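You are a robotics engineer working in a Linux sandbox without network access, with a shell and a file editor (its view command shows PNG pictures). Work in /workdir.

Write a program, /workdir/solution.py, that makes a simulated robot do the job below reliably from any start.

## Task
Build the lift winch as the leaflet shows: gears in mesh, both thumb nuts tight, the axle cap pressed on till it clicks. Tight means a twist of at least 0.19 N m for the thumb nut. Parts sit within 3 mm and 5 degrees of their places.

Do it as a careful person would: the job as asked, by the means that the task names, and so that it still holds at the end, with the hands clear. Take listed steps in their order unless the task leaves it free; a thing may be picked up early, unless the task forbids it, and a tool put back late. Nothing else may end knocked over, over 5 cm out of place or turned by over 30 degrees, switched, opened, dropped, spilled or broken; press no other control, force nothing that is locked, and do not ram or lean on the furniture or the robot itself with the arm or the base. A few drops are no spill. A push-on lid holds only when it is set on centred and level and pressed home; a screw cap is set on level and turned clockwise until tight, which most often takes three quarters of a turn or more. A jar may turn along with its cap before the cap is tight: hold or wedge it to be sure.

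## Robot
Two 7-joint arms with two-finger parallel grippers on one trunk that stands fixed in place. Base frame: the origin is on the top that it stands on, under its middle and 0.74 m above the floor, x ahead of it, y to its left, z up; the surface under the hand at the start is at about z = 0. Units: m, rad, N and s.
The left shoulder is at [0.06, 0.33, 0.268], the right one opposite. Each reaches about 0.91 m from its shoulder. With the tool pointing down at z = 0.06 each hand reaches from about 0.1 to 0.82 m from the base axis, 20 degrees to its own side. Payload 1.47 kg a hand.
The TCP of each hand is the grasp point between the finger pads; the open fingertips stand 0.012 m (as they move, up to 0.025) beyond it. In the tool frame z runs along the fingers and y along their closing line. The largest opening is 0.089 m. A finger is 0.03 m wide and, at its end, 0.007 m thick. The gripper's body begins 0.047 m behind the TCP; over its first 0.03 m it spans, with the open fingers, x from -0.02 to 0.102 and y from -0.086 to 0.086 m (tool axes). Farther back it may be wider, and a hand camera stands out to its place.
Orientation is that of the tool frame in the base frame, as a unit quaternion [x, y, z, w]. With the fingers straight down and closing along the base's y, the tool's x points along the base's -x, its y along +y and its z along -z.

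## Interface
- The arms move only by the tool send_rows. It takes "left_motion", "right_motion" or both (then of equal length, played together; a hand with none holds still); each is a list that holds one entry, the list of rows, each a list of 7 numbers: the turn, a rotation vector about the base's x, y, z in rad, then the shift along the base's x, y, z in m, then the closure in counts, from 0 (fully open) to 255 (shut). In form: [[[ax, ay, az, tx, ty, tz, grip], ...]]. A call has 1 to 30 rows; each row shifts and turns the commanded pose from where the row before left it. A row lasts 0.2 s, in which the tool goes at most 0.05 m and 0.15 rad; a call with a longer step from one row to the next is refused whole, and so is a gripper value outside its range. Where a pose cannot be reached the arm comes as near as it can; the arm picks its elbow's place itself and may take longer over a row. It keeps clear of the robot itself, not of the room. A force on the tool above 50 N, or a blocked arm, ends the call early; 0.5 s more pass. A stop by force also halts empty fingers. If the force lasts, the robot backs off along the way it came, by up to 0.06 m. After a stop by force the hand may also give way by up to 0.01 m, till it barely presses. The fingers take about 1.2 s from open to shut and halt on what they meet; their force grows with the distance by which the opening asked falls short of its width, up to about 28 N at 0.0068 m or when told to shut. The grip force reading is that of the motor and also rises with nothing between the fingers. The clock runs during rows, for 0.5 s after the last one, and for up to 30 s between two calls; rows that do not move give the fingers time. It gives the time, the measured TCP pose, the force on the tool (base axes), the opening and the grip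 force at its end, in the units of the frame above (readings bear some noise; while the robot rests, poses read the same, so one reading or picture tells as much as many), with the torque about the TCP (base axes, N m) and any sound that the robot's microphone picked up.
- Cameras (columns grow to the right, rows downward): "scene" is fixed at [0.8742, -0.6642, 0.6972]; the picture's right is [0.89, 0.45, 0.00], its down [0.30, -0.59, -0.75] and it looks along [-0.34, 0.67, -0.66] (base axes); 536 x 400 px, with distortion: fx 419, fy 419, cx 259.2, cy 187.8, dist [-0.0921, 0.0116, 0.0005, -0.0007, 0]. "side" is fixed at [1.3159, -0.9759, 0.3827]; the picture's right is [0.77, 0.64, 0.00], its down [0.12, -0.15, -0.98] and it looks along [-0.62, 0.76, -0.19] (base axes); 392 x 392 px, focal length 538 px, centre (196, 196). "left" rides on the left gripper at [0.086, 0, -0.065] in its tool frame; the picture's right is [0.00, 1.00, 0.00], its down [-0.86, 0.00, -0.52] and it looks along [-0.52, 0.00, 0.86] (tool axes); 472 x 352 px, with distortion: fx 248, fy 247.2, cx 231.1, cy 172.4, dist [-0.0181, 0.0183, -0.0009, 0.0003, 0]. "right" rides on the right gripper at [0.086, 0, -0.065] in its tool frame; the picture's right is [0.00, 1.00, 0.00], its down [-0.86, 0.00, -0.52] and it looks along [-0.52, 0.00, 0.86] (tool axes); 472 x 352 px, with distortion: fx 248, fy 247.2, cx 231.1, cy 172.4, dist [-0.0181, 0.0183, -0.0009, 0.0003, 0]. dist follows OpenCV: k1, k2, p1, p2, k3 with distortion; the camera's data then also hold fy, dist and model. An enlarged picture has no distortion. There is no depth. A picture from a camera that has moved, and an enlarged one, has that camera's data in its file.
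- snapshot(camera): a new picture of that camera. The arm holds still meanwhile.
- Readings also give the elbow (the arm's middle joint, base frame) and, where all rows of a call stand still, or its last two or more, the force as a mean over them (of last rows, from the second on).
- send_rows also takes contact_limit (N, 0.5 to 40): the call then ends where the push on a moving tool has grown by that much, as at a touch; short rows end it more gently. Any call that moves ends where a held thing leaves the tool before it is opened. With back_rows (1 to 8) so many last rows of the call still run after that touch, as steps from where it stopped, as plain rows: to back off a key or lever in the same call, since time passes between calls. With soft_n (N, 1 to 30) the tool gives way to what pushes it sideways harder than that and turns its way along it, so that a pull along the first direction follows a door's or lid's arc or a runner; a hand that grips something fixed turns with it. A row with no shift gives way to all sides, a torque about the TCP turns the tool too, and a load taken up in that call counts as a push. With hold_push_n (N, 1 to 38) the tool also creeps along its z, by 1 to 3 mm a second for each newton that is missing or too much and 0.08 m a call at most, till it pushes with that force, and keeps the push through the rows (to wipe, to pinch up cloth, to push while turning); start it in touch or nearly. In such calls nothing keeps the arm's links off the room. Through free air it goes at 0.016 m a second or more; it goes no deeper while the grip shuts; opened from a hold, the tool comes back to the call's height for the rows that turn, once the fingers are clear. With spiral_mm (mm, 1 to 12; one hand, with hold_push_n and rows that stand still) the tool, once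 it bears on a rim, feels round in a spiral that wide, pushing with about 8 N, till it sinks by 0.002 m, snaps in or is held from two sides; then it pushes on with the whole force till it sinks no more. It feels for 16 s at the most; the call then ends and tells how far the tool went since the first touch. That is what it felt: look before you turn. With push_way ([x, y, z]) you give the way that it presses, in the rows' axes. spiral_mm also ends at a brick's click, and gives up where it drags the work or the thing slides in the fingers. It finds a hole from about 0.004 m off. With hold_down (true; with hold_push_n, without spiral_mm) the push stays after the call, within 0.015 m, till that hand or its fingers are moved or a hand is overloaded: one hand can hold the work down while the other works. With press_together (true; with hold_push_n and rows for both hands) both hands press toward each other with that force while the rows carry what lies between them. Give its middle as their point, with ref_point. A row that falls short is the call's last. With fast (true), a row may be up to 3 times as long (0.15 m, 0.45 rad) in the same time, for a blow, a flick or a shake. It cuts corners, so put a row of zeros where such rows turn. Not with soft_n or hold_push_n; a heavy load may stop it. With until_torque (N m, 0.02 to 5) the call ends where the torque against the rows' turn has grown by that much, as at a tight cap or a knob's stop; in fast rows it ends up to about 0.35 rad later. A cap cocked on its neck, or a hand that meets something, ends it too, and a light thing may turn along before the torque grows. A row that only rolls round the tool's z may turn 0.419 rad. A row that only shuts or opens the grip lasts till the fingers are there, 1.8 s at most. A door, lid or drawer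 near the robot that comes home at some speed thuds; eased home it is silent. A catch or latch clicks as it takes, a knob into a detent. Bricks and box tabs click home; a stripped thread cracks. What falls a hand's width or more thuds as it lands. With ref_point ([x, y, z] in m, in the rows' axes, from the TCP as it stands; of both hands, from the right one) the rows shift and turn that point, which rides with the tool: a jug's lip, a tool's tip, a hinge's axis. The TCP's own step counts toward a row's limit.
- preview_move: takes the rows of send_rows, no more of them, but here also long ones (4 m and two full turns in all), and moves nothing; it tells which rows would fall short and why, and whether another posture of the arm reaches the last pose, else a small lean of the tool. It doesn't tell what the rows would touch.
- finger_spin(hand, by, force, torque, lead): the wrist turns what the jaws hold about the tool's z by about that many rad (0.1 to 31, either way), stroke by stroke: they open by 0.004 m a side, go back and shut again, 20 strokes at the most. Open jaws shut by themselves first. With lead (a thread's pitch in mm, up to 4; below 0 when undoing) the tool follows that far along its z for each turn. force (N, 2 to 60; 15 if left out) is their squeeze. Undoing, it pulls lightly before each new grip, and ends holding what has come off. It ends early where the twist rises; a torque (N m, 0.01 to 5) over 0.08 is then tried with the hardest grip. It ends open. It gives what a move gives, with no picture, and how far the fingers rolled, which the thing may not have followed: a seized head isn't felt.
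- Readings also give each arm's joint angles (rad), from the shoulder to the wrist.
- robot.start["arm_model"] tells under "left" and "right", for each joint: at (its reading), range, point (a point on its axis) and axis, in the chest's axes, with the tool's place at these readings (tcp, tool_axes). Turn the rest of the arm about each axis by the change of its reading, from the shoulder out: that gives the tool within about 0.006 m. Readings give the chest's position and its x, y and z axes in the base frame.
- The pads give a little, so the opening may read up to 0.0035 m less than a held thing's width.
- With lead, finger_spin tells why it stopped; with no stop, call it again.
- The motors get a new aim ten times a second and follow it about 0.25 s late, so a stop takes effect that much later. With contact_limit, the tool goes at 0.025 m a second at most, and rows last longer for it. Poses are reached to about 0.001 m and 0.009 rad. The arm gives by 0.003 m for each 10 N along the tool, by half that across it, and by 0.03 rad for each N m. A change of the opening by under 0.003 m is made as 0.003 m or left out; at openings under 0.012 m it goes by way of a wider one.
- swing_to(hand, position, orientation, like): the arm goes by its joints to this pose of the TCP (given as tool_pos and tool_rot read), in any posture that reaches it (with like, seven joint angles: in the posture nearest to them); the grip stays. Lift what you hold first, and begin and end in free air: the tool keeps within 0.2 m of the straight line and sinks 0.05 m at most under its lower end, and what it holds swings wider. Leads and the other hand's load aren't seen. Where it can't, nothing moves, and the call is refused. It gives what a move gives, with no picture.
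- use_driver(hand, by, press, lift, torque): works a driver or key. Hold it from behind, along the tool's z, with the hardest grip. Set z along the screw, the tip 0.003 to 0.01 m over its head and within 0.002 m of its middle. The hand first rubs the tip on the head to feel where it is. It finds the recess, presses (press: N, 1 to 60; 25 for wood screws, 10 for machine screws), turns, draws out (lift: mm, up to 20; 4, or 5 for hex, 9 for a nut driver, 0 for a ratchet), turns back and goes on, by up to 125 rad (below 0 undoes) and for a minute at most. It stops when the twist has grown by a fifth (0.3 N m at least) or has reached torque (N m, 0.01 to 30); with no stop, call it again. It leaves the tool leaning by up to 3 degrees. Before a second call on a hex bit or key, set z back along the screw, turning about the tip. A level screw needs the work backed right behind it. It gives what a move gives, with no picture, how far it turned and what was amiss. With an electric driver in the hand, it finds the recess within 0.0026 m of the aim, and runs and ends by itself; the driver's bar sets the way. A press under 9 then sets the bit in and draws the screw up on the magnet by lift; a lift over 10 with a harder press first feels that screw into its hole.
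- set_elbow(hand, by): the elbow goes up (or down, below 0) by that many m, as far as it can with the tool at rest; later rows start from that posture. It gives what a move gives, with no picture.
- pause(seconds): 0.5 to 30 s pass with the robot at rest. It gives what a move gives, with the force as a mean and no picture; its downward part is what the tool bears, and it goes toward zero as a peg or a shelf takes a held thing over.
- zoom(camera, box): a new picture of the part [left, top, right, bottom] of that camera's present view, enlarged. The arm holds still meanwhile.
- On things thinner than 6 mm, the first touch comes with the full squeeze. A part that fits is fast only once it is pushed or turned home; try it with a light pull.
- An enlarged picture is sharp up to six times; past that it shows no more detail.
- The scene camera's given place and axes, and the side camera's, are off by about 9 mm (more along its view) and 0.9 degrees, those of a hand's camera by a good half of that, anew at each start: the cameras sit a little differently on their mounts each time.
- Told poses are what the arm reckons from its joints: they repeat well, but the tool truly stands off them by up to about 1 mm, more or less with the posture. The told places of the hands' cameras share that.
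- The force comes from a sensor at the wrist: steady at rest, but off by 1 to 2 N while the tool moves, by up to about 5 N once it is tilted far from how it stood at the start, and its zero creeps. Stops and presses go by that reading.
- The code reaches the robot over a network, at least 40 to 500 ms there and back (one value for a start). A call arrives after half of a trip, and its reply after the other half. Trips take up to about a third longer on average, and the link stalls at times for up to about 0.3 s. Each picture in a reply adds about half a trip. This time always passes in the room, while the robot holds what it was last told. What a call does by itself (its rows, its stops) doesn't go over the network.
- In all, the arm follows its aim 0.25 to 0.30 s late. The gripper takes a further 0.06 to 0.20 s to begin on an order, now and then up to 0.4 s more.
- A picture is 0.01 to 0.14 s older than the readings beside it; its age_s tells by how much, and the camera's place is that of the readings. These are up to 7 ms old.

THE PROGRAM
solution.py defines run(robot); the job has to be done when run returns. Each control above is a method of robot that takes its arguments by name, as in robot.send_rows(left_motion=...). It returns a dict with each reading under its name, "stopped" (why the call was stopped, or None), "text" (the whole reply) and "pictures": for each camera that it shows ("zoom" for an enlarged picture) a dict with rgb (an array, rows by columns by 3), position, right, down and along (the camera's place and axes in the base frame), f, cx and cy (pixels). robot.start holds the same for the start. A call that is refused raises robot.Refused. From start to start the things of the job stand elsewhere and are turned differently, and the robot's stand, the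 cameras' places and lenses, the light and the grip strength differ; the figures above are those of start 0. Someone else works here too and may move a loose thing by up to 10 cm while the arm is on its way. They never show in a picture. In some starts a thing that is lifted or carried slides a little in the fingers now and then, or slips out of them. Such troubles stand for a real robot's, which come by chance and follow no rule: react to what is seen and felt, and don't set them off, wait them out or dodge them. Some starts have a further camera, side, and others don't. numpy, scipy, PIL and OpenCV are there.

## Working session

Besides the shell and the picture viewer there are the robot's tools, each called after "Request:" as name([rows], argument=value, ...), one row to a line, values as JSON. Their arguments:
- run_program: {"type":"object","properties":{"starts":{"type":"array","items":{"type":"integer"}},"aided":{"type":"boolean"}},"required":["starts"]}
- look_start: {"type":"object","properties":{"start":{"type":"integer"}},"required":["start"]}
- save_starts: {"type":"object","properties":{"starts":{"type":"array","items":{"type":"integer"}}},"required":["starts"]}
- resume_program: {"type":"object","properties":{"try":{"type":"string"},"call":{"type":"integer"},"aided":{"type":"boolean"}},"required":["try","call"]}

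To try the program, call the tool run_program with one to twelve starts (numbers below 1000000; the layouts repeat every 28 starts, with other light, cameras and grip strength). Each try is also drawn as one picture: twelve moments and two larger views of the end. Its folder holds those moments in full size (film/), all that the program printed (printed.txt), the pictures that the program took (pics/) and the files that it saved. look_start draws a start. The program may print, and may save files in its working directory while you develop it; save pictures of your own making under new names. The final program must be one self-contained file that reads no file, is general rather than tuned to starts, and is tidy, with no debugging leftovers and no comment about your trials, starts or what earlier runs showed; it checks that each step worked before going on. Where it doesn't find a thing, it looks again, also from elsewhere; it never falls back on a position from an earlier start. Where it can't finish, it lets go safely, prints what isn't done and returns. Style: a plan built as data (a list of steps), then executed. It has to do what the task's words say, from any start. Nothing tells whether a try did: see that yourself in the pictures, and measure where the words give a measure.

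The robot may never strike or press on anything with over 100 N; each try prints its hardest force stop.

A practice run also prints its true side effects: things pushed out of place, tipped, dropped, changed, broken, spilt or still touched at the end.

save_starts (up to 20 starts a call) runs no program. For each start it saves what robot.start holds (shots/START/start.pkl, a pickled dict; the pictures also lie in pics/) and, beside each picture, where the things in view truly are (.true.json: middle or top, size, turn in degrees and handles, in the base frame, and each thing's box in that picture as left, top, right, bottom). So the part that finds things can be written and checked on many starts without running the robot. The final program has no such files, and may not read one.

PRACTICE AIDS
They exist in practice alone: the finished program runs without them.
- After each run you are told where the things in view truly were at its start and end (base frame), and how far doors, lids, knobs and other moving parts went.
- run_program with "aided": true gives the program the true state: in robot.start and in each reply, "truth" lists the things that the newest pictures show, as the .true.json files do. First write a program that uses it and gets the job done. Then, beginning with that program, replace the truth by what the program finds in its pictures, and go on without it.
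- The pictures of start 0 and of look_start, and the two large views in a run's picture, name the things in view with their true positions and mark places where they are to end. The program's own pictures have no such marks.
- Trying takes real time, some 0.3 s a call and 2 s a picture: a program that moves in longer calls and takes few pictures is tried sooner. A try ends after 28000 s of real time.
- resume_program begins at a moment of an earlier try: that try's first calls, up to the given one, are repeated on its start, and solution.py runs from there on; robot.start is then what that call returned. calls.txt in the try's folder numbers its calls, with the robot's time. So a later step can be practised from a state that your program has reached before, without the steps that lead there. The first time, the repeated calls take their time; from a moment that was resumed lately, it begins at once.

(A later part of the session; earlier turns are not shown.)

View /workdir/pics/scenes.png

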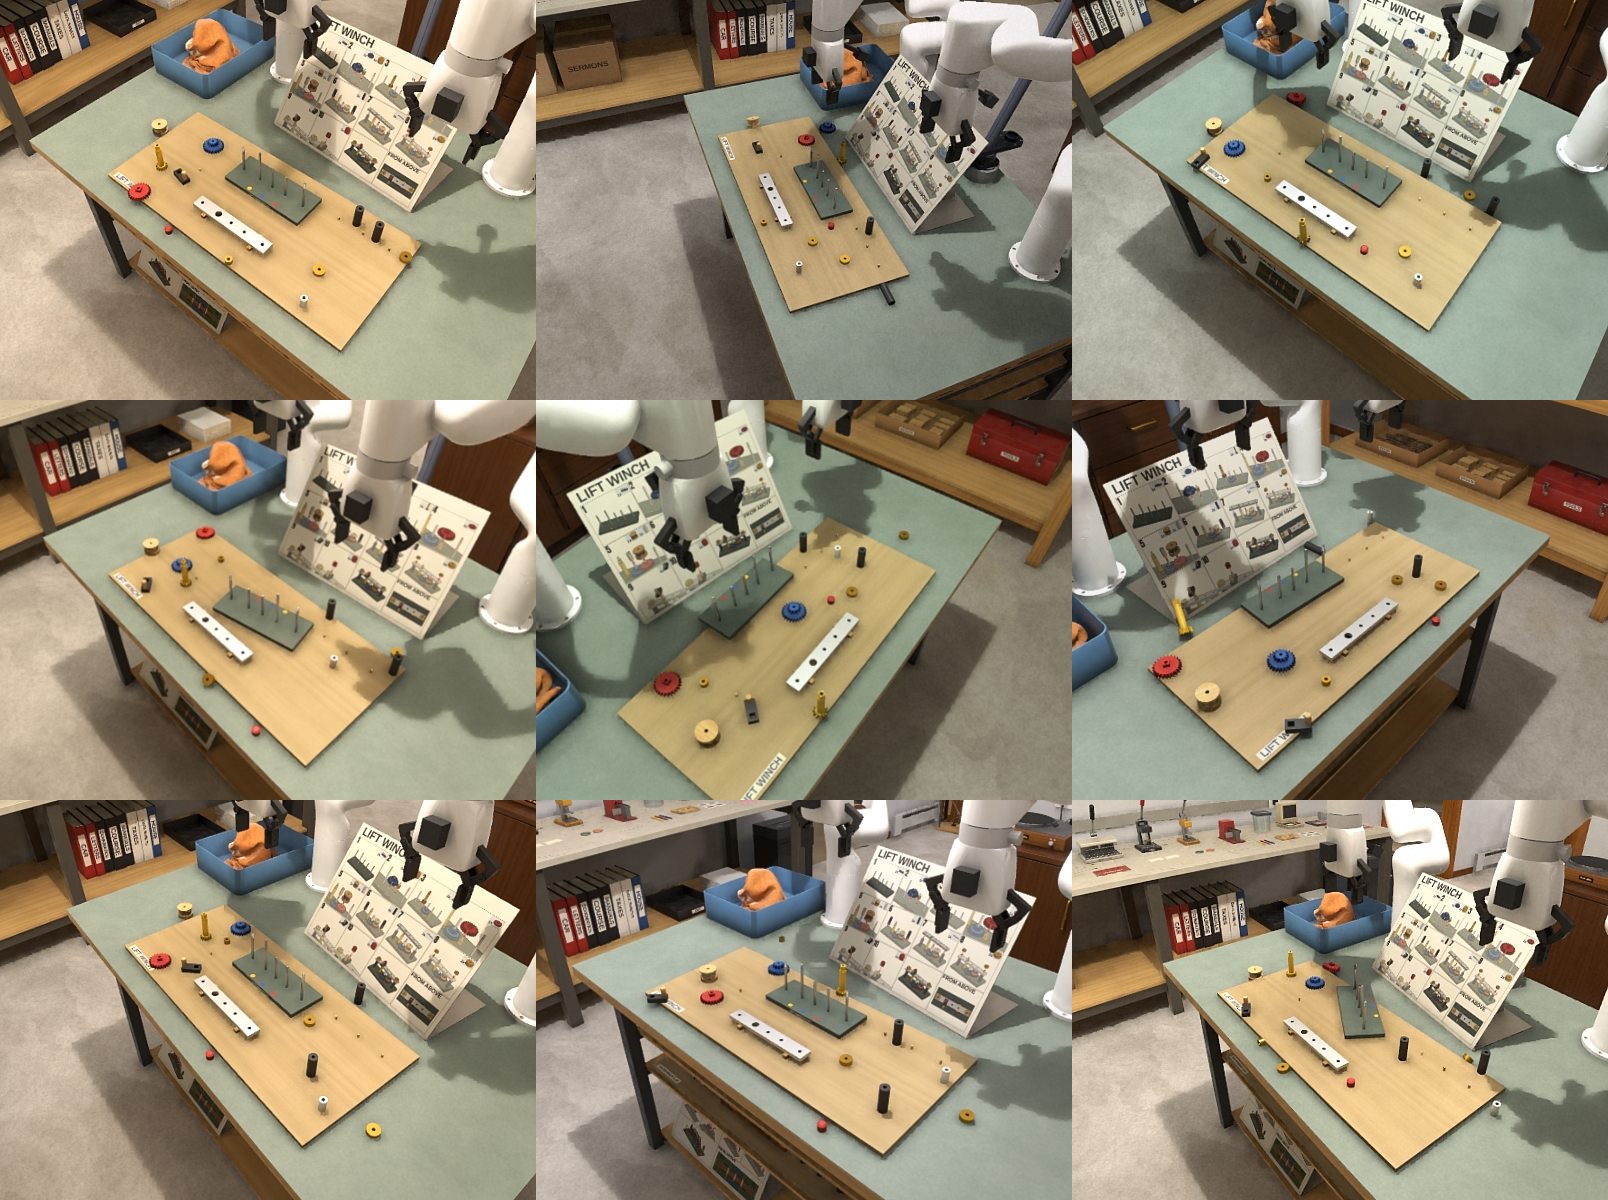

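View /workdir/pics/leaf_side.png

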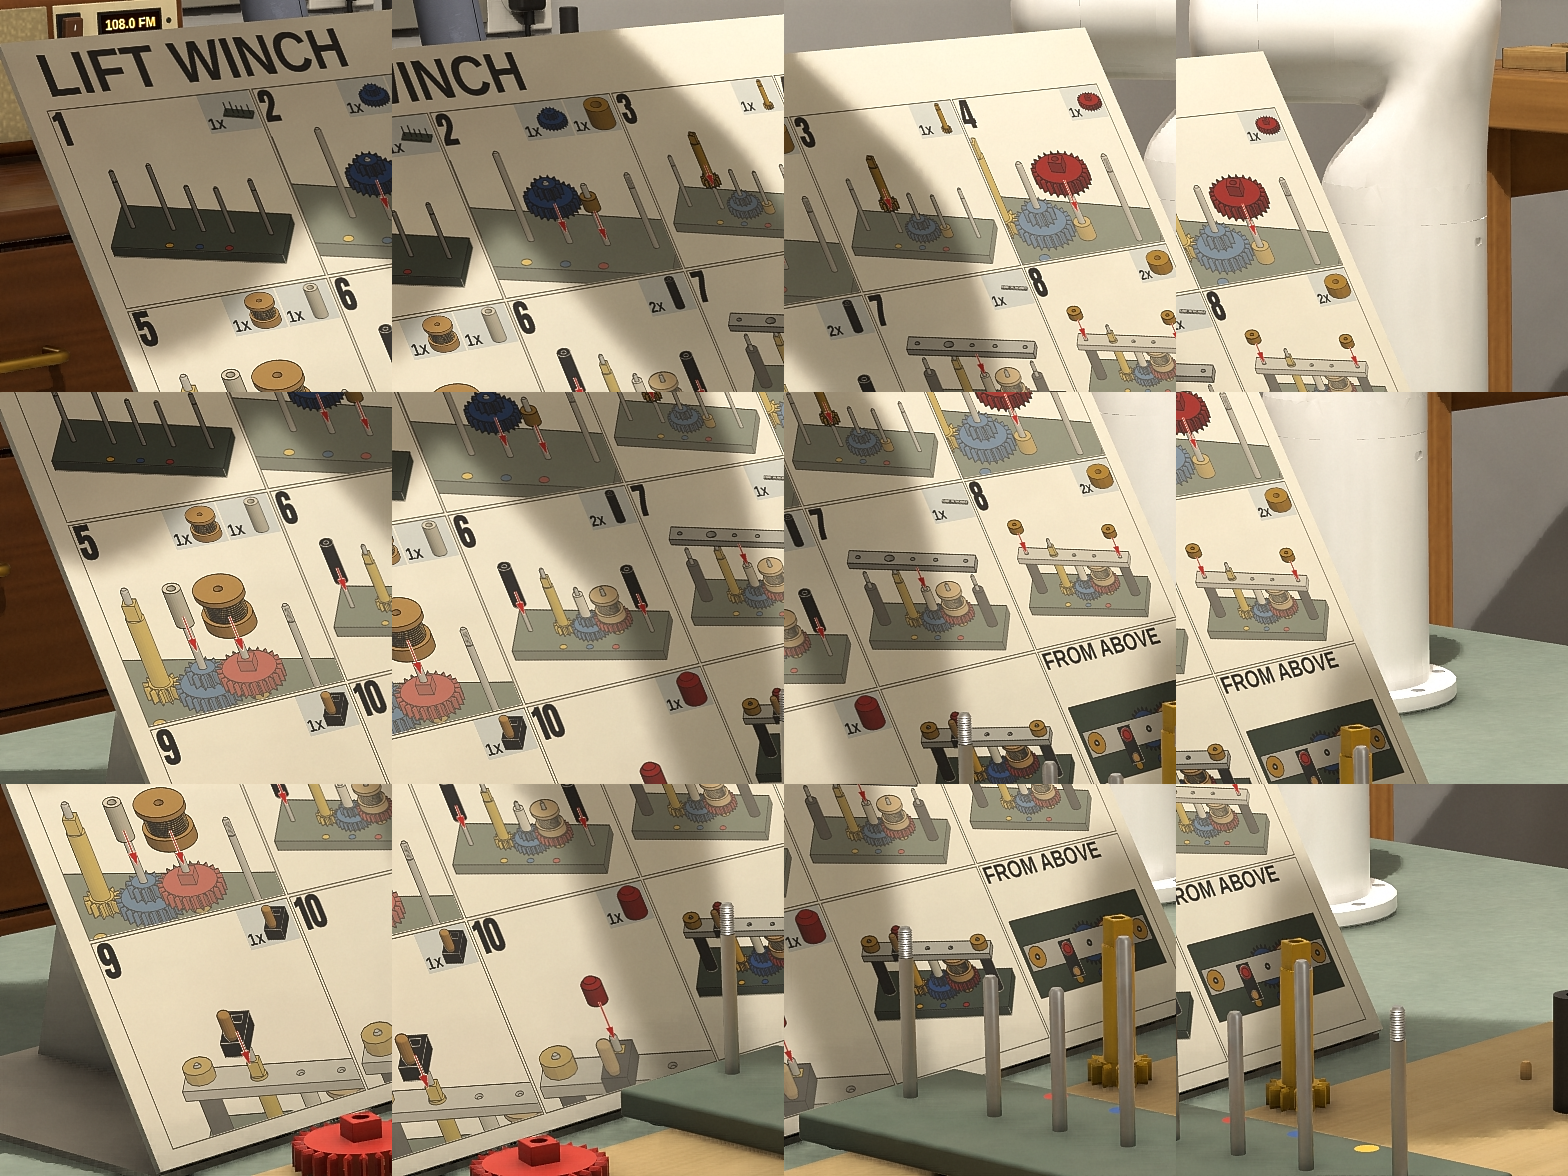

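```bash
cd /workdir; python3 - <<'EOF'
import pickle, numpy as np, json, glob
T={}
for s in range(14):
    things={}
    for cam in ('scene','side','left','right'):
        try: t=json.load(open(f'/workdir/shots/{s}/pics/000_{cam}.true.json'))['things']
        except Exception as e: continue
        for o in t: things[(o['name'],tuple(o['centre']))]=o
    T[s]=list(things.values())
names=sorted({o['name'] for s in T for o in T[s]})
for n in names:
    print(n)
    for s in T:
        print('  ',s, ' | '.join(f"{o['centre']} y{o['yaw']:.0f} t{o['tilt']} z{o['foot_top_z']}" + (str({k:v for k,v in o.items() if k not in ('name','centre','size','yaw','tilt','foot_top_z','box')}) if len(o)>7 else '') for o in T[s] if o['name']==n))
pickle.dump(T,open('truth.pkl','wb'))
EOF
```

```text
axle cap
   0 [0.635, 0.138, 0.019] y48 t0 z[0.012, 0.027]
   1 [0.689, -0.171, 0.007] y-126 t0 z[0.0, 0.015]
   2 [0.494, 0.063, 0.019] y62 t0 z[0.012, 0.027]
   3 [0.614, 0.07, 0.019] y-79 t0 z[0.012, 0.027]
   4 [0.69, 0.152, 0.007] y-2 t0 z[0.0, 0.015]
   5 [0.537, 0.043, 0.019] y-107 t0 z[0.012, 0.027]
   6 [0.689, 0.059, 0.007] y-168 t0 z[0.0, 0.015]
   7 [0.69, 0.01, 0.007] y149 t0 z[0.0, 0.015]
   8 [0.693, 0.153, 0.007] y79 t0 z[0.0, 0.015]
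   9 [0.612, 0.07, 0.019] y78 t0 z[0.012, 0.027]
   10 [0.697, -0.015, 0.007] y13 t0 z[0.0, 0.015]
   11 [0.67, 0.1, 0.019] y42 t0 z[0.012, 0.027]
   12 [0.693, 0.043, 0.007] y174 t0 z[0.0, 0.015]
   13 [0.684, -0.035, 0.007] y39 t0 z[0.0, 0.015]
black pillar
   0 [0.483, 0.064, 0.038] y-155 t0 z[0.012, 0.063] | [0.628, 0.22, 0.038] y118 t0 z[0.012, 0.063]
   1 [0.42, 0.126, 0.038] y33 t0 z[0.012, 0.063] | [0.429, 0.179, 0.038] y-166 t0 z[0.012, 0.063]
   2 [0.411, 0.11, 0.038] y-178 t0 z[0.012, 0.063] | [0.449, 0.29, 0.008] y177 t90 z[-0.003, 0.02]
   3 [0.359, 0.058, 0.026] y-157 t0 z[0.0, 0.051] | [0.362, 0.227, 0.026] y58 t0 z[0.0, 0.051]
   4 [0.383, 0.06, 0.038] y59 t0 z[0.012, 0.063] | [0.403, 0.246, 0.038] y-128 t0 z[0.012, 0.063]
   5 [0.398, 0.13, 0.038] y-180 t0 z[0.012, 0.063] | [0.53, 0.169, 0.038] y150 t0 z[0.012, 0.063]
   6 [0.34, 0.075, 0.008] y93 t90 z[-0.003, 0.02] | [0.578, 0.147, 0.038] y144 t0 z[0.012, 0.063]
   7 [0.354, 0.077, 0.026] y103 t0 z[0.0, 0.051] | [0.569, 0.162, 0.038] y83 t0 z[0.012, 0.063]
   8 [0.44, 0.121, 0.038] y-97 t0 z[0.012, 0.063] | [0.602, 0.205, 0.038] y-129 t0 z[0.012, 0.063]
   9 [0.476, 0.074, 0.038] y60 t0 z[0.012, 0.063] | [0.378, 0.202, 0.038] y4 t0 z[0.012, 0.063]
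   10 [0.383, 0.114, 0.038] y-169 t0 z[0.012, 0.063] | [0.47, 0.173, 0.038] y-175 t0 z[0.012, 0.063]
   11 [0.461, 0.075, 0.038] y-166 t0 z[0.012, 0.063] | [0.347, 0.2, 0.026] y46 t0 z[0.0, 0.051]
   12 [0.478, 0.116, 0.038] y-83 t0 z[0.012, 0.063] | [0.461, 0.22, 0.038] y41 t0 z[0.012, 0.063]
   13 [0.355, 0.042, 0.026] y-145 t0 z[0.0, 0.051] | [0.339, 0.231, 0.008] y-84 t90 z[-0.003, 0.02]
brass collar
   0 [0.54, -0.279, 0.018] y-64 t0 z[0.012, 0.024]
   1 [0.667, -0.016, 0.018] y-101 t0 z[0.012, 0.024]
   2 [0.651, -0.006, 0.018] y-120 t0 z[0.012, 0.024]
   3 [0.598, -0.209, 0.018] y80 t0 z[0.012, 0.024]
   4 [0.438, -0.251, 0.018] y27 t0 z[0.012, 0.024]
   5 [0.461, -0.259, 0.018] y-113 t0 z[0.012, 0.024]
   6 [0.637, -0.208, 0.018] y1 t0 z[0.012, 0.024]
   7 [0.469, -0.254, 0.018] y129 t0 z[0.012, 0.024]
   8 [0.271, -0.367, 0.006] y111 t0 z[0.0, 0.012]
   9 [0.682, -0.155, 0.007] y89 t90 z[-0.003, 0.018]
   10 [0.38, -0.331, 0.018] y-1 t0 z[0.012, 0.024]
   11 [0.36, -0.137, 0.006] y61 t0 z[0.0, 0.012]
   12 [0.659, -0.325, 0.018] y-13 t0 z[0.012, 0.024]
   13 [0.408, -0.208, 0.018] y31 t0 z[0.012, 0.024]
double gear
   0 [0.605, -0.274, 0.023] y-161 t0 z[0.012, 0.034]
   1 [0.448, -0.271, 0.023] y-36 t0 z[0.012, 0.034]
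   2 [0.339, -0.331, 0.011] y-149 t0 z[0.0, 0.022]
   3 [0.581, -0.332, 0.023] y76 t0 z[0.012, 0.034]
   4 [0.525, -0.297, 0.023] y-11 t0 z[0.012, 0.034]
   5 [0.493, -0.027, 0.023] y-80 t0 z[0.012, 0.034]
   6 [0.546, -0.227, 0.024] y-104 t0 z[0.013, 0.035]
   7 [0.413, -0.275, 0.023] y-93 t0 z[0.012, 0.034]
   8 [0.403, -0.243, 0.023] y11 t0 z[0.012, 0.034]
   9 [0.45, -0.277, 0.023] y147 t0 z[0.012, 0.034]
   10 [0.388, -0.244, 0.023] y-104 t0 z[0.012, 0.034]
   11 [0.642, -0.222, 0.023] y109 t0 z[0.012, 0.034]
   12 [0.438, -0.049, 0.023] y83 t0 z[0.012, 0.034]
   13 [0.403, -0.265, 0.023] y113 t0 z[0.012, 0.034]
drive pinion
   0 [0.386, -0.007, 0.049] y-17 t0 z[0.012, 0.085]
   1 [0.577, -0.316, 0.049] y-135 t0 z[0.012, 0.085]
   2 [0.36, -0.173, 0.037] y119 t0 z[0.0, 0.073]
   3 [0.668, -0.043, 0.049] y-56 t0 z[0.012, 0.085]
   4 [0.555, -0.24, 0.049] y86 t0 z[0.012, 0.085]
   5 [0.666, -0.174, 0.049] y152 t0 z[0.012, 0.085]
   6 [0.327, -0.289, 0.031] y-83 t58 z[-0.005, 0.067]
   7 [0.5, -0.301, 0.049] y104 t0 z[0.012, 0.085]
   8 [0.378, -0.068, 0.049] y-45 t0 z[0.012, 0.085]
   9 [0.472, -0.358, 0.049] y-129 t0 z[0.012, 0.085]
   10 [0.563, -0.268, 0.049] y-92 t0 z[0.012, 0.085]
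   11 [0.39, 0.019, 0.049] y167 t0 z[0.012, 0.085]
   12 [0.651, -0.236, 0.049] y-113 t0 z[0.012, 0.085]
   13 [0.607, -0.274, 0.049] y-65 t0 z[0.012, 0.085]
drum gear
   0 [0.395, -0.238, 0.021] y-105 t0 z[0.012, 0.03]
   1 [0.664, -0.294, 0.021] y33 t0 z[0.012, 0.03]
   2 [0.429, -0.283, 0.021] y145 t0 z[0.012, 0.03]
   3 [0.35, -0.339, 0.015] y-39 t14 z[-0.003, 0.032]
   4 [0.399, -0.365, 0.021] y116 t0 z[0.012, 0.03]
   5 [0.408, -0.302, 0.021] y10 t0 z[0.012, 0.03]
   6 [0.406, -0.376, 0.021] y-30 t0 z[0.012, 0.03]
   7 [0.636, -0.286, 0.021] y-21 t0 z[0.012, 0.03]
   8 [0.588, -0.263, 0.021] y68 t0 z[0.012, 0.03]
   9 [0.354, -0.331, 0.015] y-58 t15 z[-0.003, 0.034]
   10 [0.466, -0.326, 0.021] y-65 t0 z[0.012, 0.03]
   11 [0.378, -0.334, 0.021] y-5 t0 z[0.012, 0.03]
   12 [0.452, -0.364, 0.021] y-108 t0 z[0.012, 0.03]
   13 [0.534, -0.284, 0.021] y75 t0 z[0.012, 0.03]
string drum
   0 [0.529, -0.361, 0.026] y-44 t0 z[0.012, 0.04]
   1 [0.486, -0.426, 0.014] y160 t0 z[0.0, 0.028]
   2 [0.555, -0.415, 0.021] y107 t23 z[-0.002, 0.043]
   3 [0.56, -0.425, 0.014] y-29 t0 z[0.0, 0.028]
   4 [0.546, -0.399, 0.026] y167 t0 z[0.012, 0.04]
   5 [0.54, -0.328, 0.026] y4 t0 z[0.012, 0.04]
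   6 [0.522, -0.371, 0.026] y69 t0 z[0.012, 0.04]
   7 [0.481, -0.435, 0.014] y137 t0 z[0.0, 0.028]
   8 [0.539, -0.337, 0.026] y23 t0 z[0.012, 0.04]
   9 [0.549, -0.423, 0.014] y-123 t0 z[0.0, 0.028]
   10 [0.554, -0.384, 0.026] y155 t0 z[0.012, 0.04]
   11 [0.526, -0.384, 0.026] y-160 t0 z[0.012, 0.04]
   12 [0.523, -0.37, 0.026] y-10 t0 z[0.012, 0.04]
   13 [0.528, -0.381, 0.026] y37 t0 z[0.012, 0.04]
thumb nut
   0 [0.697, 0.036, 0.006] y-135 t0 z[0.0, 0.011] | [0.457, 0.335, 0.006] y160 t0 z[0.0, 0.011]
   1 [0.57, 0.135, 0.018] y-6 t0 z[0.012, 0.023] | [0.433, 0.251, 0.018] y-19 t0 z[0.012, 0.023]
   2 [0.557, 0.095, 0.018] y90 t0 z[0.012, 0.023] | [0.505, 0.173, 0.018] y-31 t0 z[0.012, 0.023]
   3 [0.568, 0.137, 0.018] y-18 t0 z[0.012, 0.023] | [0.351, 0.17, 0.006] y69 t0 z[0.0, 0.011]
   4 [0.685, 0.01, 0.01] y89 t33 z[-0.002, 0.021] | [0.351, 0.222, 0.006] y32 t0 z[0.0, 0.011]
   5 [0.56, 0.088, 0.018] y92 t0 z[0.012, 0.023] | [0.559, 0.322, 0.006] y53 t0 z[0.0, 0.011]
   6 [0.561, 0.1, 0.018] y-134 t0 z[0.012, 0.023] | [0.641, 0.147, 0.018] y21 t0 z[0.012, 0.023]
   7 [0.487, 0.066, 0.018] y54 t0 z[0.012, 0.023] | [0.561, 0.311, 0.006] y139 t0 z[0.0, 0.011]
   8 [0.552, 0.086, 0.018] y131 t0 z[0.012, 0.023] | [0.516, 0.314, 0.006] y112 t0 z[0.0, 0.011]
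   9 [0.688, -0.055, 0.006] y-148 t0 z[0.0, 0.011] | [0.367, 0.159, 0.011] y-156 t51 z[-0.005, 0.027]
   10 [0.67, 0.055, 0.018] y36 t0 z[0.012, 0.023] | [0.354, 0.206, 0.006] y-61 t0 z[0.0, 0.011]
   11 [0.565, 0.14, 0.018] y-88 t0 z[0.012, 0.023] | [0.665, 0.152, 0.018] y175 t0 z[0.012, 0.023]
   12 [0.551, 0.103, 0.018] y60 t0 z[0.012, 0.023] | [0.351, 0.166, 0.006] y-97 t0 z[0.0, 0.011]
   13 [0.695, 0.11, 0.006] y100 t0 z[0.0, 0.011] | [0.367, 0.328, 0.006] y161 t0 z[0.0, 0.011]
top plate
   0 [0.6, -0.07, 0.025] y90 t0 z[0.021, 0.029]
   1 [0.6, -0.07, 0.025] y90 t0 z[0.021, 0.029]
   2 [0.6, -0.07, 0.025] y90 t0 z[0.021, 0.029]
   3 [0.6, -0.07, 0.025] y90 t0 z[0.021, 0.029]
   4 [0.6, -0.07, 0.025] y90 t0 z[0.021, 0.029]
   5 [0.6, -0.07, 0.025] y90 t0 z[0.021, 0.029]
   6 [0.6, -0.07, 0.025] y90 t0 z[0.021, 0.029]
   7 [0.6, -0.07, 0.025] y90 t0 z[0.021, 0.029]
   8 [0.6, -0.07, 0.025] y90 t0 z[0.021, 0.029]
   9 [0.6, -0.07, 0.025] y90 t0 z[0.021, 0.029]
   10 [0.6, -0.07, 0.025] y90 t0 z[0.021, 0.029]
   11 [0.6, -0.07, 0.025] y90 t0 z[0.021, 0.029]
   12 [0.6, -0.07, 0.025] y90 t0 z[0.021, 0.029]
   13 [0.6, -0.07, 0.025] y90 t0 z[0.021, 0.029]
white spacer
   0 [0.45, 0.246, 0.026] y76 t0 z[0.012, 0.04]
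   1 [0.647, 0.155, 0.026] y-39 t0 z[0.012, 0.04]
   2 [0.618, 0.163, 0.026] y74 t0 z[0.012, 0.04]
   3 [0.609, 0.191, 0.026] y136 t0 z[0.012, 0.04]
   4 [0.481, 0.153, 0.026] y-11 t0 z[0.012, 0.04]
   5 [0.472, 0.161, 0.026] y-95 t0 z[0.012, 0.04]
   6 [0.352, 0.267, 0.014] y36 t0 z[0.0, 0.028]
   7 [0.603, 0.228, 0.026] y-70 t0 z[0.012, 0.04]
   8 [0.473, 0.245, 0.026] y-130 t0 z[0.012, 0.04]
   9 [0.443, 0.282, 0.014] y-41 t0 z[0.0, 0.028]
   10 [0.442, 0.275, 0.007] y-5 t90 z[-0.003, 0.016]
   11 [0.598, 0.216, 0.026] y179 t0 z[0.012, 0.04]
   12 [0.357, 0.253, 0.014] y176 t0 z[0.0, 0.028]
   13 [0.401, 0.199, 0.026] y155 t0 z[0.012, 0.04]
winch base
   0 [0.45, -0.11, 0.06] y-179 t1 z[0.01, 0.11]
   1 [0.465, -0.07, 0.061] y90 t0 z[0.012, 0.11]
   2 [0.465, -0.07, 0.061] y90 t0 z[0.012, 0.11]
   3 [0.465, -0.07, 0.061] y90 t0 z[0.012, 0.11]
   4 [0.497, -0.037, 0.061] y-77 t0 z[0.012, 0.11]
   5 [0.388, -0.055, 0.059] y-90 t3 z[0.008, 0.111]
   6 [0.428, -0.079, 0.061] y-93 t0 z[0.012, 0.11]
   7 [0.465, -0.07, 0.061] y90 t0 z[0.012, 0.11]
   8 [0.465, -0.07, 0.061] y90 t0 z[0.012, 0.11]
   9 [0.44, -0.11, 0.061] y-123 t0 z[0.012, 0.11]
   10 [0.465, -0.07, 0.061] y90 t0 z[0.012, 0.11]
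   11 [0.465, -0.07, 0.061] y90 t0 z[0.012, 0.11]
   12 [0.463, -0.15, 0.061] y-178 t0 z[0.012, 0.11]
   13 [0.461, -0.051, 0.061] y176 t0 z[0.012, 0.11]
winch crank
   0 [0.671, -0.347, 0.029] y-9 t0 z[0.012, 0.046]
   1 [0.57, -0.255, 0.029] y77 t0 z[0.012, 0.046]
   2 [0.579, -0.296, 0.029] y90 t0 z[0.012, 0.046]
   3 [0.658, -0.366, 0.029] y-172 t0 z[0.012, 0.046]
   4 [0.63, -0.295, 0.029] y49 t0 z[0.012, 0.046]
   5 [0.569, -0.248, 0.029] y142 t0 z[0.012, 0.046]
   6 [0.667, -0.306, 0.029] y47 t0 z[0.012, 0.046]
   7 [0.591, -0.219, 0.029] y-43 t0 z[0.012, 0.046]
   8 [0.674, -0.347, 0.029] y135 t0 z[0.012, 0.046]
   9 [0.655, -0.274, 0.029] y-120 t0 z[0.012, 0.046]
   10 [0.631, -0.341, 0.029] y142 t0 z[0.012, 0.046]
   11 [0.686, -0.348, 0.026] y157 t26 z[0.0, 0.051]
   12 [0.688, -0.125, 0.025] y143 t23 z[0.0, 0.05]
   13 [0.672, -0.292, 0.029] y-158 t0 z[0.012, 0.046]
winch leaflet
   0 [0.221, -0.077, 0.133] y93 t0 z[0.0, 0.265]
   1 [0.199, -0.004, 0.133] y85 t0 z[0.0, 0.265]
   2 [0.209, -0.062, 0.133] y90 t0 z[0.0, 0.265]
   3 [0.219, -0.056, 0.133] y90 t0 z[0.0, 0.265]
   4 [0.196, 0.021, 0.133] y94 t0 z[0.0, 0.265]
   5 [0.199, -0.012, 0.133] y81 t0 z[0.0, 0.265]
   6 [0.215, -0.088, 0.133] y92 t0 z[0.0, 0.265]
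   7 [0.211, 0.039, 0.133] y84 t0 z[0.0, 0.265]
   8 [0.198, 0.016, 0.133] y81 t0 z[0.0, 0.265]
   9 [0.198, -0.047, 0.133] y80 t0 z[0.0, 0.265]
   10 [0.223, -0.074, 0.133] y87 t0 z[0.0, 0.265]
   11 [0.208, -0.044, 0.133] y88 t0 z[0.0, 0.265]
   12 [0.232, -0.097, 0.133] y92 t0 z[0.0, 0.265]
   13 [0.212, -0.084, 0.133] y92 t0 z[0.0, 0.265]
winch project board
   0 [0.525, -0.07, 0.011] y90 t0 z[0.0, 0.021]
   1 [0.525, -0.07, 0.011] y90 t0 z[0.0, 0.021]
   2 [0.525, -0.07, 0.011] y90 t0 z[0.0, 0.021]
   3 [0.525, -0.07, 0.011] y90 t0 z[0.0, 0.021]
   4 [0.525, -0.07, 0.011] y90 t0 z[0.0, 0.021]
   5 [0.525, -0.07, 0.011] y90 t0 z[0.0, 0.021]
   6 [0.525, -0.07, 0.011] y90 t0 z[0.0, 0.021]
   7 [0.525, -0.07, 0.011] y90 t0 z[0.0, 0.021]
   8 [0.525, -0.07, 0.011] y90 t0 z[0.0, 0.021]
   9 [0.525, -0.07, 0.011] y90 t0 z[0.0, 0.021]
   10 [0.525, -0.07, 0.011] y90 t0 z[0.0, 0.021]
   11 [0.525, -0.07, 0.011] y90 t0 z[0.0, 0.021]
   12 [0.525, -0.07, 0.011] y90 t0 z[0.0, 0.021]
   13 [0.525, -0.07, 0.011] y90 t0 z[0.0, 0.021]
```

```bash
mkdir -p /workdir/dev; cd /workdir
cat > dev/xl.py <<'EOF'
import numpy as np, pickle, time
from scipy.spatial.transform import Rotation as Rot
DOWN = Rot.from_quat([0,1,0,0])
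def down(yaw=0.0, pitch=0.0):
    return Rot.from_euler('z',yaw,degrees=True)*DOWN*Rot.from_euler('y',pitch,degrees=True)
class X:
    def __init__(s, robot):
        s.r=robot; s.last=robot.start; s.grip={'left':0,'right':0}; s.log=[]
    def pose(s,h):
        return np.array(s.last[h+'_tool_pos']), Rot.from_quat(s.last[h+'_tool_rot'])
    def upd(s,r):
        s.last={**s.last, **r}; return r
    def move(s,h,pos=None,rot=None,grip=None,step=0.04,ang=0.14,tail=0,**kw):
        p,R=s.pose(h)
        pos=p if pos is None else np.array(pos,float); rot=R if rot is None else rot
        if grip is not None: s.grip[h]=grip
        rv=(rot*R.inv()).as_rotvec(); d=pos-p
        n=max(1,int(np.ceil(max(np.linalg.norm(d)/step,np.linalg.norm(rv)/ang))))
        rows=[[*map(float,rv/n),*map(float,d/n),s.grip[h]]]*n+[[0,0,0,0,0,0,s.grip[h]]]*tail
        while rows:
            r=s.upd(s.r.send_rows(**{h+'_motion':[rows[:30]]},**kw)); rows=rows[30:]
            if r['stopped']: print('stopped',r['stopped']); break
        return r
    def shot(s,h,tag,box=None):
        r=s.r.snapshot(camera=h) if box is None else s.r.zoom(camera=h,box=box)
        pic=r['pictures'][h if box is None else 'zoom']
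        s.log.append(dict(tag=tag,pic=pic,cam=h,box=box,state={k:v for k,v in s.last.items() if k not in('pictures','text','arm_model')}))
        return pic
    def zoom_at(s,h,tag,P,size):
        if h in('left','right'):
            p,R=s.pose(h); c=p+R.apply([0.086,0,-0.065]); ax=R.apply([[0,1,0],[-.856,0,-.517],[-.517,0,.856]])
            k=s.r.start['pictures'][h]
        else:
            k=s.r.start['pictures'][h]; c=k['position']; ax=np.array([k['right'],k['down'],k['along']])
        q=ax@(np.array(P)-c); u=k['cx']+k['f']*q[0]/q[2]; v=k['cy']+k['f']*q[1]/q[2]
        hh=max(size*k['f']/q[2]/2,20); H,W=k['rgb'].shape[:2]
        b=[max(0,u-hh*W/H),max(0,v-hh),min(W,u+hh*W/H),min(H,v+hh)]
        return s.shot(h,tag,[int(x) for x in b])
    def save(s,name='log.pkl'):
        pickle.dump(s.log,open(name,'wb'))
EOF
cat > solution.py <<'EOF'
import sys; sys.path.insert(0,'/workdir/dev')
from xl import *
import os
def run(robot):
    print(os.getcwd())
    x=X(robot)
    T={}
    for t in robot.start['truth']: T.setdefault(t['name'],[]).append(t)
    t0=time.time()
    r=x.move('left',[0.45,0.3,0.3]); print(time.time()-t0, r.keys(), list(r['pictures'])); print(r['text'])
    c=np.array(T['winch base'][0]['centre'])
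    for yaw,pitch,off in [(0,0,[0.0,0,0.11]),(0,-25,[-0.06,0,0.10]),(90,0,[0,0,0.11]),(-60,0,[0,0,0.11]),(0,25,[0.1,0,0.13]),(0,40,[0.04,0,0.16])]:
        t0=time.time()
        r=x.move('right',c+off,down(yaw,pitch),tail=1)
        print(yaw,pitch,c+off,r['right_tool_pos'],(x.pose('right')[1]*down(yaw,pitch).inv()).as_rotvec().round(4),r['right_joint angles'],time.time()-t0)
        t0=time.time()
        x.shot('right','full'); x.zoom_at('right','base',c,0.18); print(time.time()-t0)
    x.save()
EOF
```

```text
(no output)
```

Request:
run_program(starts=[1], aided=true)

```text
start 1: the program ran to its end; ended at 18 s after 19 calls; force stops 0; side effects: none; picture: runs/004_start1/film.png
truly, at the start (base frame, m): winch base middle [0.465, -0.07, 0.061], turned 90.0 degrees; double gear middle [0.448, -0.271, 0.023], turned -36.0 degrees; drive pinion middle [0.577, -0.316, 0.049], turned -135.0 degrees; brass collar middle [0.667, -0.016, 0.018], turned -101.0 degrees; drum gear middle [0.664, -0.294, 0.021], turned 33.0 degrees; string drum middle [0.486, -0.426, 0.014], turned 160.0 degrees; white spacer middle [0.647, 0.155, 0.026], turned -39.0 degrees; black pillar middle [0.42, 0.126, 0.038], turned 33.0 degrees; black pillar middle [0.429, 0.179, 0.038], turned -166.0 degrees; top plate middle [0.6, -0.07, 0.025], turned 90.0 degrees; winch crank middle [0.57, -0.255, 0.029], turned 77.0 degrees; thumb nut middle [0.57, 0.135, 0.018], turned -6.0 degrees; thumb nut middle [0.433, 0.251, 0.018], turned -19.0 degrees; axle cap middle [0.689, -0.171, 0.007], turned -126.0 degrees; winch leaflet middle [0.199, -0.004, 0.133], turned 85.0 degrees; winch project board middle [0.525, -0.07, 0.011], turned 90.0 degrees
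truly, at the end (base frame, m): winch base middle [0.465, -0.07, 0.061], turned 90.0 degrees; double gear middle [0.448, -0.271, 0.023], turned -36.0 degrees; drive pinion middle [0.577, -0.316, 0.049], turned -135.0 degrees; brass collar middle [0.667, -0.016, 0.018], turned -101.0 degrees; drum gear middle [0.664, -0.294, 0.021], turned 33.0 degrees; string drum middle [0.486, -0.426, 0.014], turned 160.0 degrees; white spacer middle [0.647, 0.155, 0.026], turned -39.0 degrees; black pillar middle [0.42, 0.126, 0.038], turned 33.0 degrees; black pillar middle [0.429, 0.179, 0.038], turned -166.0 degrees; top plate middle [0.6, -0.07, 0.025], turned 90.0 degrees; winch crank middle [0.57, -0.255, 0.029], turned 77.0 degrees; thumb nut middle [0.57, 0.135, 0.018], turned -6.0 degrees; thumb nut middle [0.433, 0.251, 0.018], turned -19.0 degrees; axle cap middle [0.689, -0.171, 0.007], turned -126.0 degrees; winch project board middle [0.525, -0.07, 0.011], turned 90.0 degrees; winch leaflet middle [0.199, -0.004, 0.133], turned 85.0 degrees
/workdir/runs/004_start1
0.8147320747375488 dict_keys(['stopped', 'text', 'time', 'left_tool_pos', 'left_tool_rot', 'left_ft_force', 'left_ft_torque', 'left_gripper_width', 'left_gripper_force', 'left_joint angles', 'left_elbow', 'right_tool_pos', 'right_tool_rot', 'right_ft_force', 'right_ft_torque', 'right_gripper_width', 'right_gripper_force', 'right_joint angles', 'right_elbow', "left joints allow a turn about the tool's z of", 'chest position', 'chest axes', 'truth', 'pictures']) []
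time: 1.2
left_tool_pos: [0.4507, 0.3001, 0.3]
left_tool_rot: [-0.001, 1.0, -0.001, 0.0]
left_ft_force: [0.0, -0.1, 0.3]
left_ft_torque: [0.01, -0.01, -0.01]
left_gripper_width: 0.0888
left_gripper_force: 0.0
left_joint angles: [1.414, -0.705, -1.0, 2.098, -0.576, 1.489, -2.545]
left_elbow: [0.077, 0.5031, 0.51]
right_tool_pos: [0.3768, -0.1081, 0.3377]
right_tool_rot: [-0.001, 1.0, -0.001, 0.0]
right_ft_force: [0.1, 0.1, 0.3]
right_ft_torque: [-0.01, 0.02, 0.0]
right_gripper_width: 0.0888
right_gripper_force: 0.0
right_joint angles: [0.991, -0.33, -0.316, 2.04, -0.103, 1.415, -2.435]
right_elbow: [0.048, -0.3791, 0.5611]
left joints allow a turn about the tool's z of: [1.047, -6.109]
chest position: [-0.0001, -0.0001, 0.2681]
chest axes: [[1.0, 0.0, 0.0], [0.0, 1.0, 0.0], [0.0, 0.0, 1.0]]
0 0 [ 0.465 -0.07   0.171] [0.4652, -0.0703, 0.171] [-0.002  0.002  0.002] [0.941, 0.11, -0.38, 2.089, 0.049, 0.953, -2.609] 1.2221128940582275
1.199364423751831
0 -25 [ 0.405 -0.07   0.161] [0.404, -0.0697, 0.1614] [ 0.0039 -0.0051  0.0009] [0.939, -0.206, -0.22, 2.571, -0.686, 0.529, -1.869] 1.0725016593933105
1.2880313396453857
90 0 [ 0.465 -0.07   0.171] [0.4584, -0.0699, 0.1697] [ 0.0411 -0.0439 -0.1941] [2.592, -1.738, -1.089, 2.053, -1.548, 2.032, -3.063] 2.695061683654785
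1.1458897590637207
-60 0 [ 0.465 -0.07   0.171] [0.4657, -0.0694, 0.1713] [-0.001  -0.0017 -0.    ] [2.58, -1.59, -1.173, 1.967, -1.429, 1.946, -0.665] 3.3371036052703857
1.1167328357696533
0 25 [ 0.565 -0.07   0.191] [0.564, -0.0708, 0.1914] [-0.0043  0.0051 -0.0011] [3.023, -1.452, -1.21, 0.927, -1.304, 2.21, -2.142] 1.6057214736938477
0.9619107246398926
0 40 [ 0.505 -0.07   0.221] [0.5059, -0.07, 0.2208] [ 0.0044 -0.0047  0.0005] [3.051, -1.471, -1.157, 0.869, -1.087, 2.363, -1.99] 0.7609131336212158
0.872140645980835
```

```bash
cd /workdir; cat > dev/mont.py <<'EOF'
import sys, glob
from PIL import Image, ImageDraw
def mont(files,out,cols=3,scale=1.0):
    ims=[Image.open(f).convert('RGB') if isinstance(f,str) else Image.fromarray(f) for f in files]
    w=int(max(i.width for i in ims)*scale); h=int(max(i.height for i in ims)*scale)
    rows=(len(ims)+cols-1)//cols
    W=Image.new('RGB',(w*cols,h*rows))
    for k,im in enumerate(ims):
        if scale!=1: im=im.resize((int(im.width*scale),int(im.height*scale)),Image.LANCZOS)
        d=ImageDraw.Draw(im); lab=files[k].split('/')[-1][:-4] if isinstance(files[k],str) else str(k)
        d.rectangle([0,0,7*len(lab),11],fill=(0,0,0)); d.text((1,0),lab,fill=(255,255,0))
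        W.paste(im,(w*(k%cols),h*(k//cols)))
    W.save(out)
if __name__=='__main__':
    mont(sys.argv[4:],'/workdir/pics/'+sys.argv[1]+'.png',int(sys.argv[2]),float(sys.argv[3]))
EOF
ls runs/004_start1/pics/*.png; python3 dev/mont.py m 3 1 $(ls runs/004_start1/pics/*.png | grep -v 000_)
```

```text
runs/004_start1/pics/000_left.png
runs/004_start1/pics/000_right.png
runs/004_start1/pics/000_scene.png
runs/004_start1/pics/000_side.png
runs/004_start1/pics/003_right.png
runs/004_start1/pics/004_zoom.png
runs/004_start1/pics/006_right.png
runs/004_start1/pics/007_zoom.png
runs/004_start1/pics/010_right.png
runs/004_start1/pics/011_zoom.png
runs/004_start1/pics/014_right.png
runs/004_start1/pics/015_zoom.png
runs/004_start1/pics/017_right.png
runs/004_start1/pics/018_zoom.png
runs/004_start1/pics/020_right.png
runs/004_start1/pics/021_zoom.png
```

View /workdir/pics/m.png

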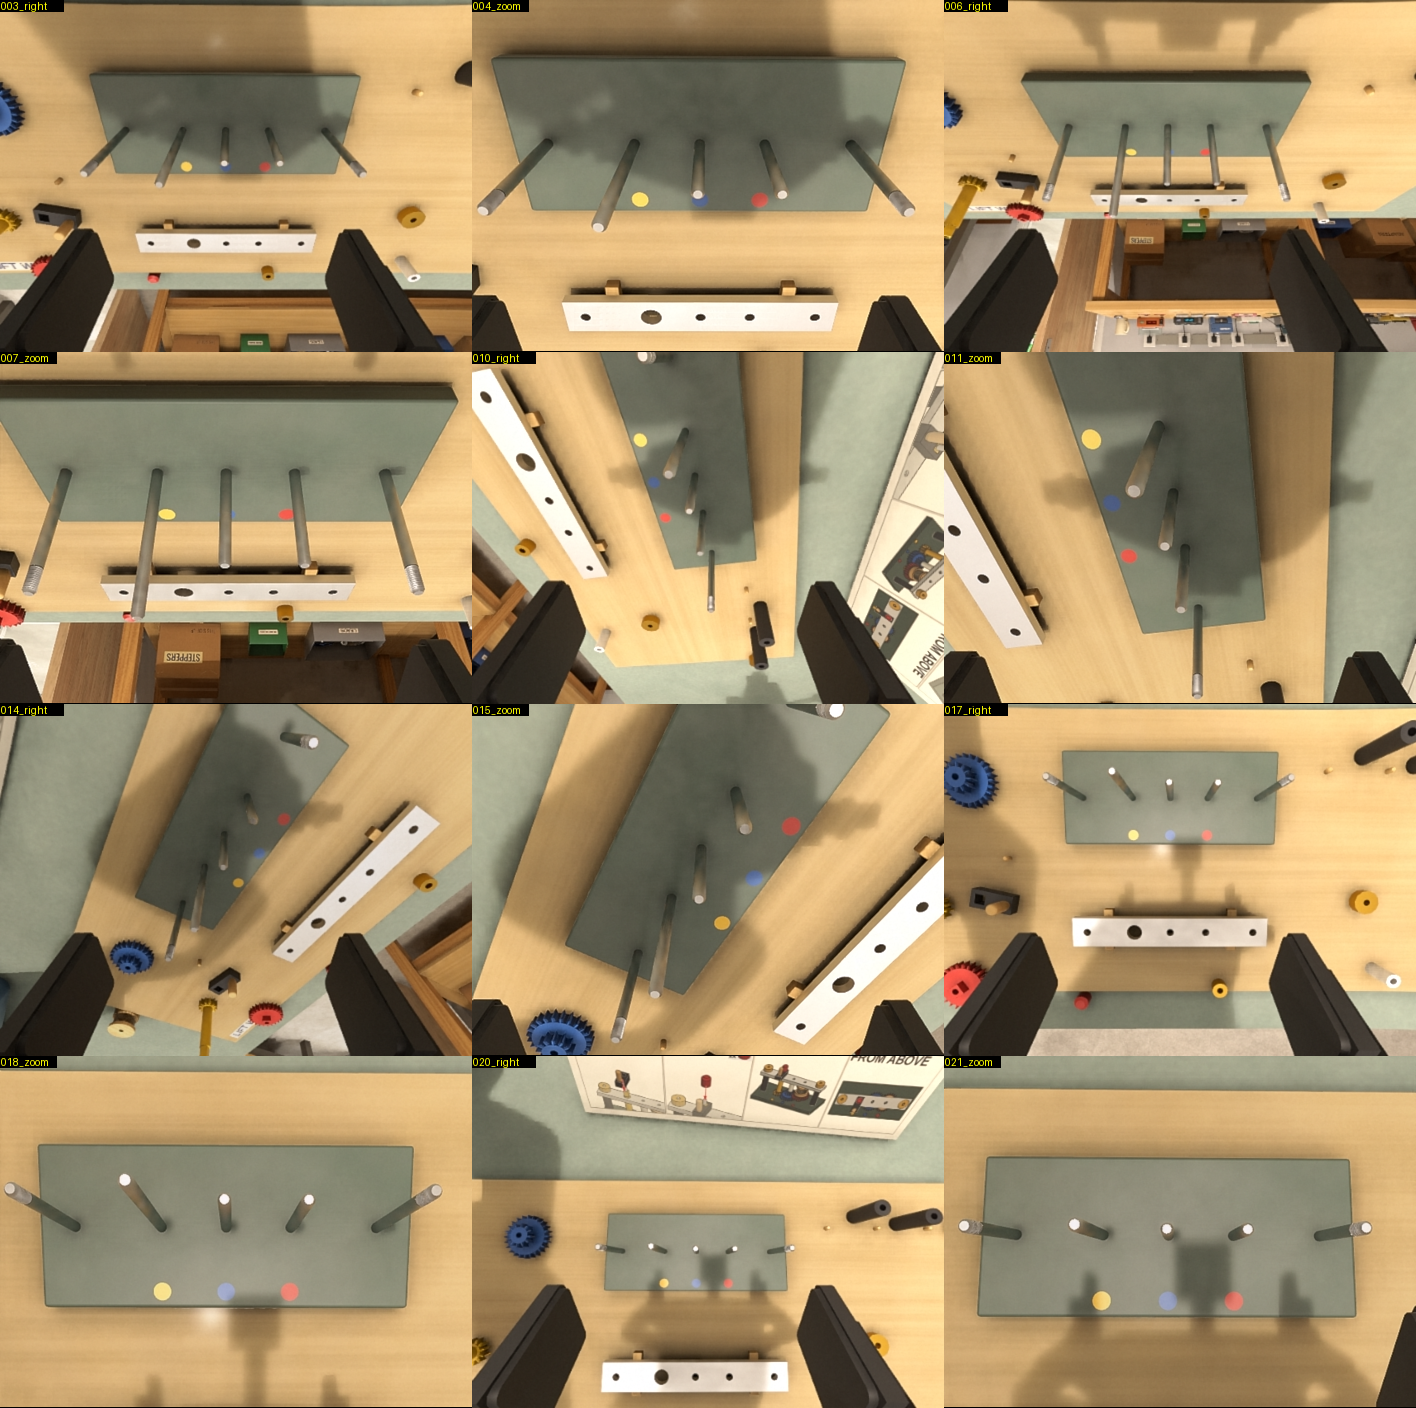

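```bash
cd /workdir; cat > solution.py <<'EOF'
import sys; sys.path.insert(0,'/workdir/dev')
from xl import *
def run(robot):
    x=X(robot)
    T={}
    for t in robot.start['truth']: T.setdefault(t['name'],[]).append(t)
    def look(h,P,yaw,pitch,dist,dx=0):
        R=down(yaw,pitch)
        along=R.apply([-.517,0,.856])
        cam=np.array(P)-dist*along
        pos=cam-R.apply([0.086,0,-0.065])
        pos[2]=max(pos[2],0.15)
        x.move(h,pos,R,tail=2,step=0.05,ang=0.15)
    x.move('left',[0.45,0.35,0.3])
    pl=np.array(T['top plate'][0]['centre']); b=np.array(T['winch base'][0]['centre'])
    # calibration views
    for yaw,pitch,d in [(0,0,0.28),(0,31,0.25),(-60,0,0.28),(-120,0,0.28),(-180,0,0.28),(-240,0,0.28),(-180,20,0.25),(-90,25,0.25),(20,-10,0.32)]:
        look('right',[0.54,-0.07,0.03],yaw,pitch,d)
        print(yaw,pitch,x.last['right_joint angles'])
        x.shot('right','cal'); x.zoom_at('right','cal_plate',pl,0.17); x.zoom_at('right','cal_base',b,0.17)
    for n,sz in [('double gear',.06),('drive pinion',.08),('drum gear',.06),('string drum',.06),('winch crank',.06),('axle cap',.03),('brass collar',.03),('thumb nut',.035),('white spacer',.04),('black pillar',.06)]:
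        P=np.array(T[n][0]['centre'])
        for yaw,pitch,d in [(0,31,0.22),(0,-20,0.27)]:
            look('right',P,yaw,pitch,d)
            x.zoom_at('right',n,P,sz)
    for yy in (-0.152,-0.106,-0.07,-0.034,0.012):
        P=[0.465,yy,0.085]
        look('right',P,0,-20,0.2); x.zoom_at('right','pin',P,0.05)
    for yy in (-0.152,-0.106,-0.07,-0.034,0.012):
        P=[0.6,yy,0.029]
        look('right',P,0,10,0.22); x.zoom_at('right','hole',P,0.035)
    x.save()
EOF
```

```text
(no output)
```

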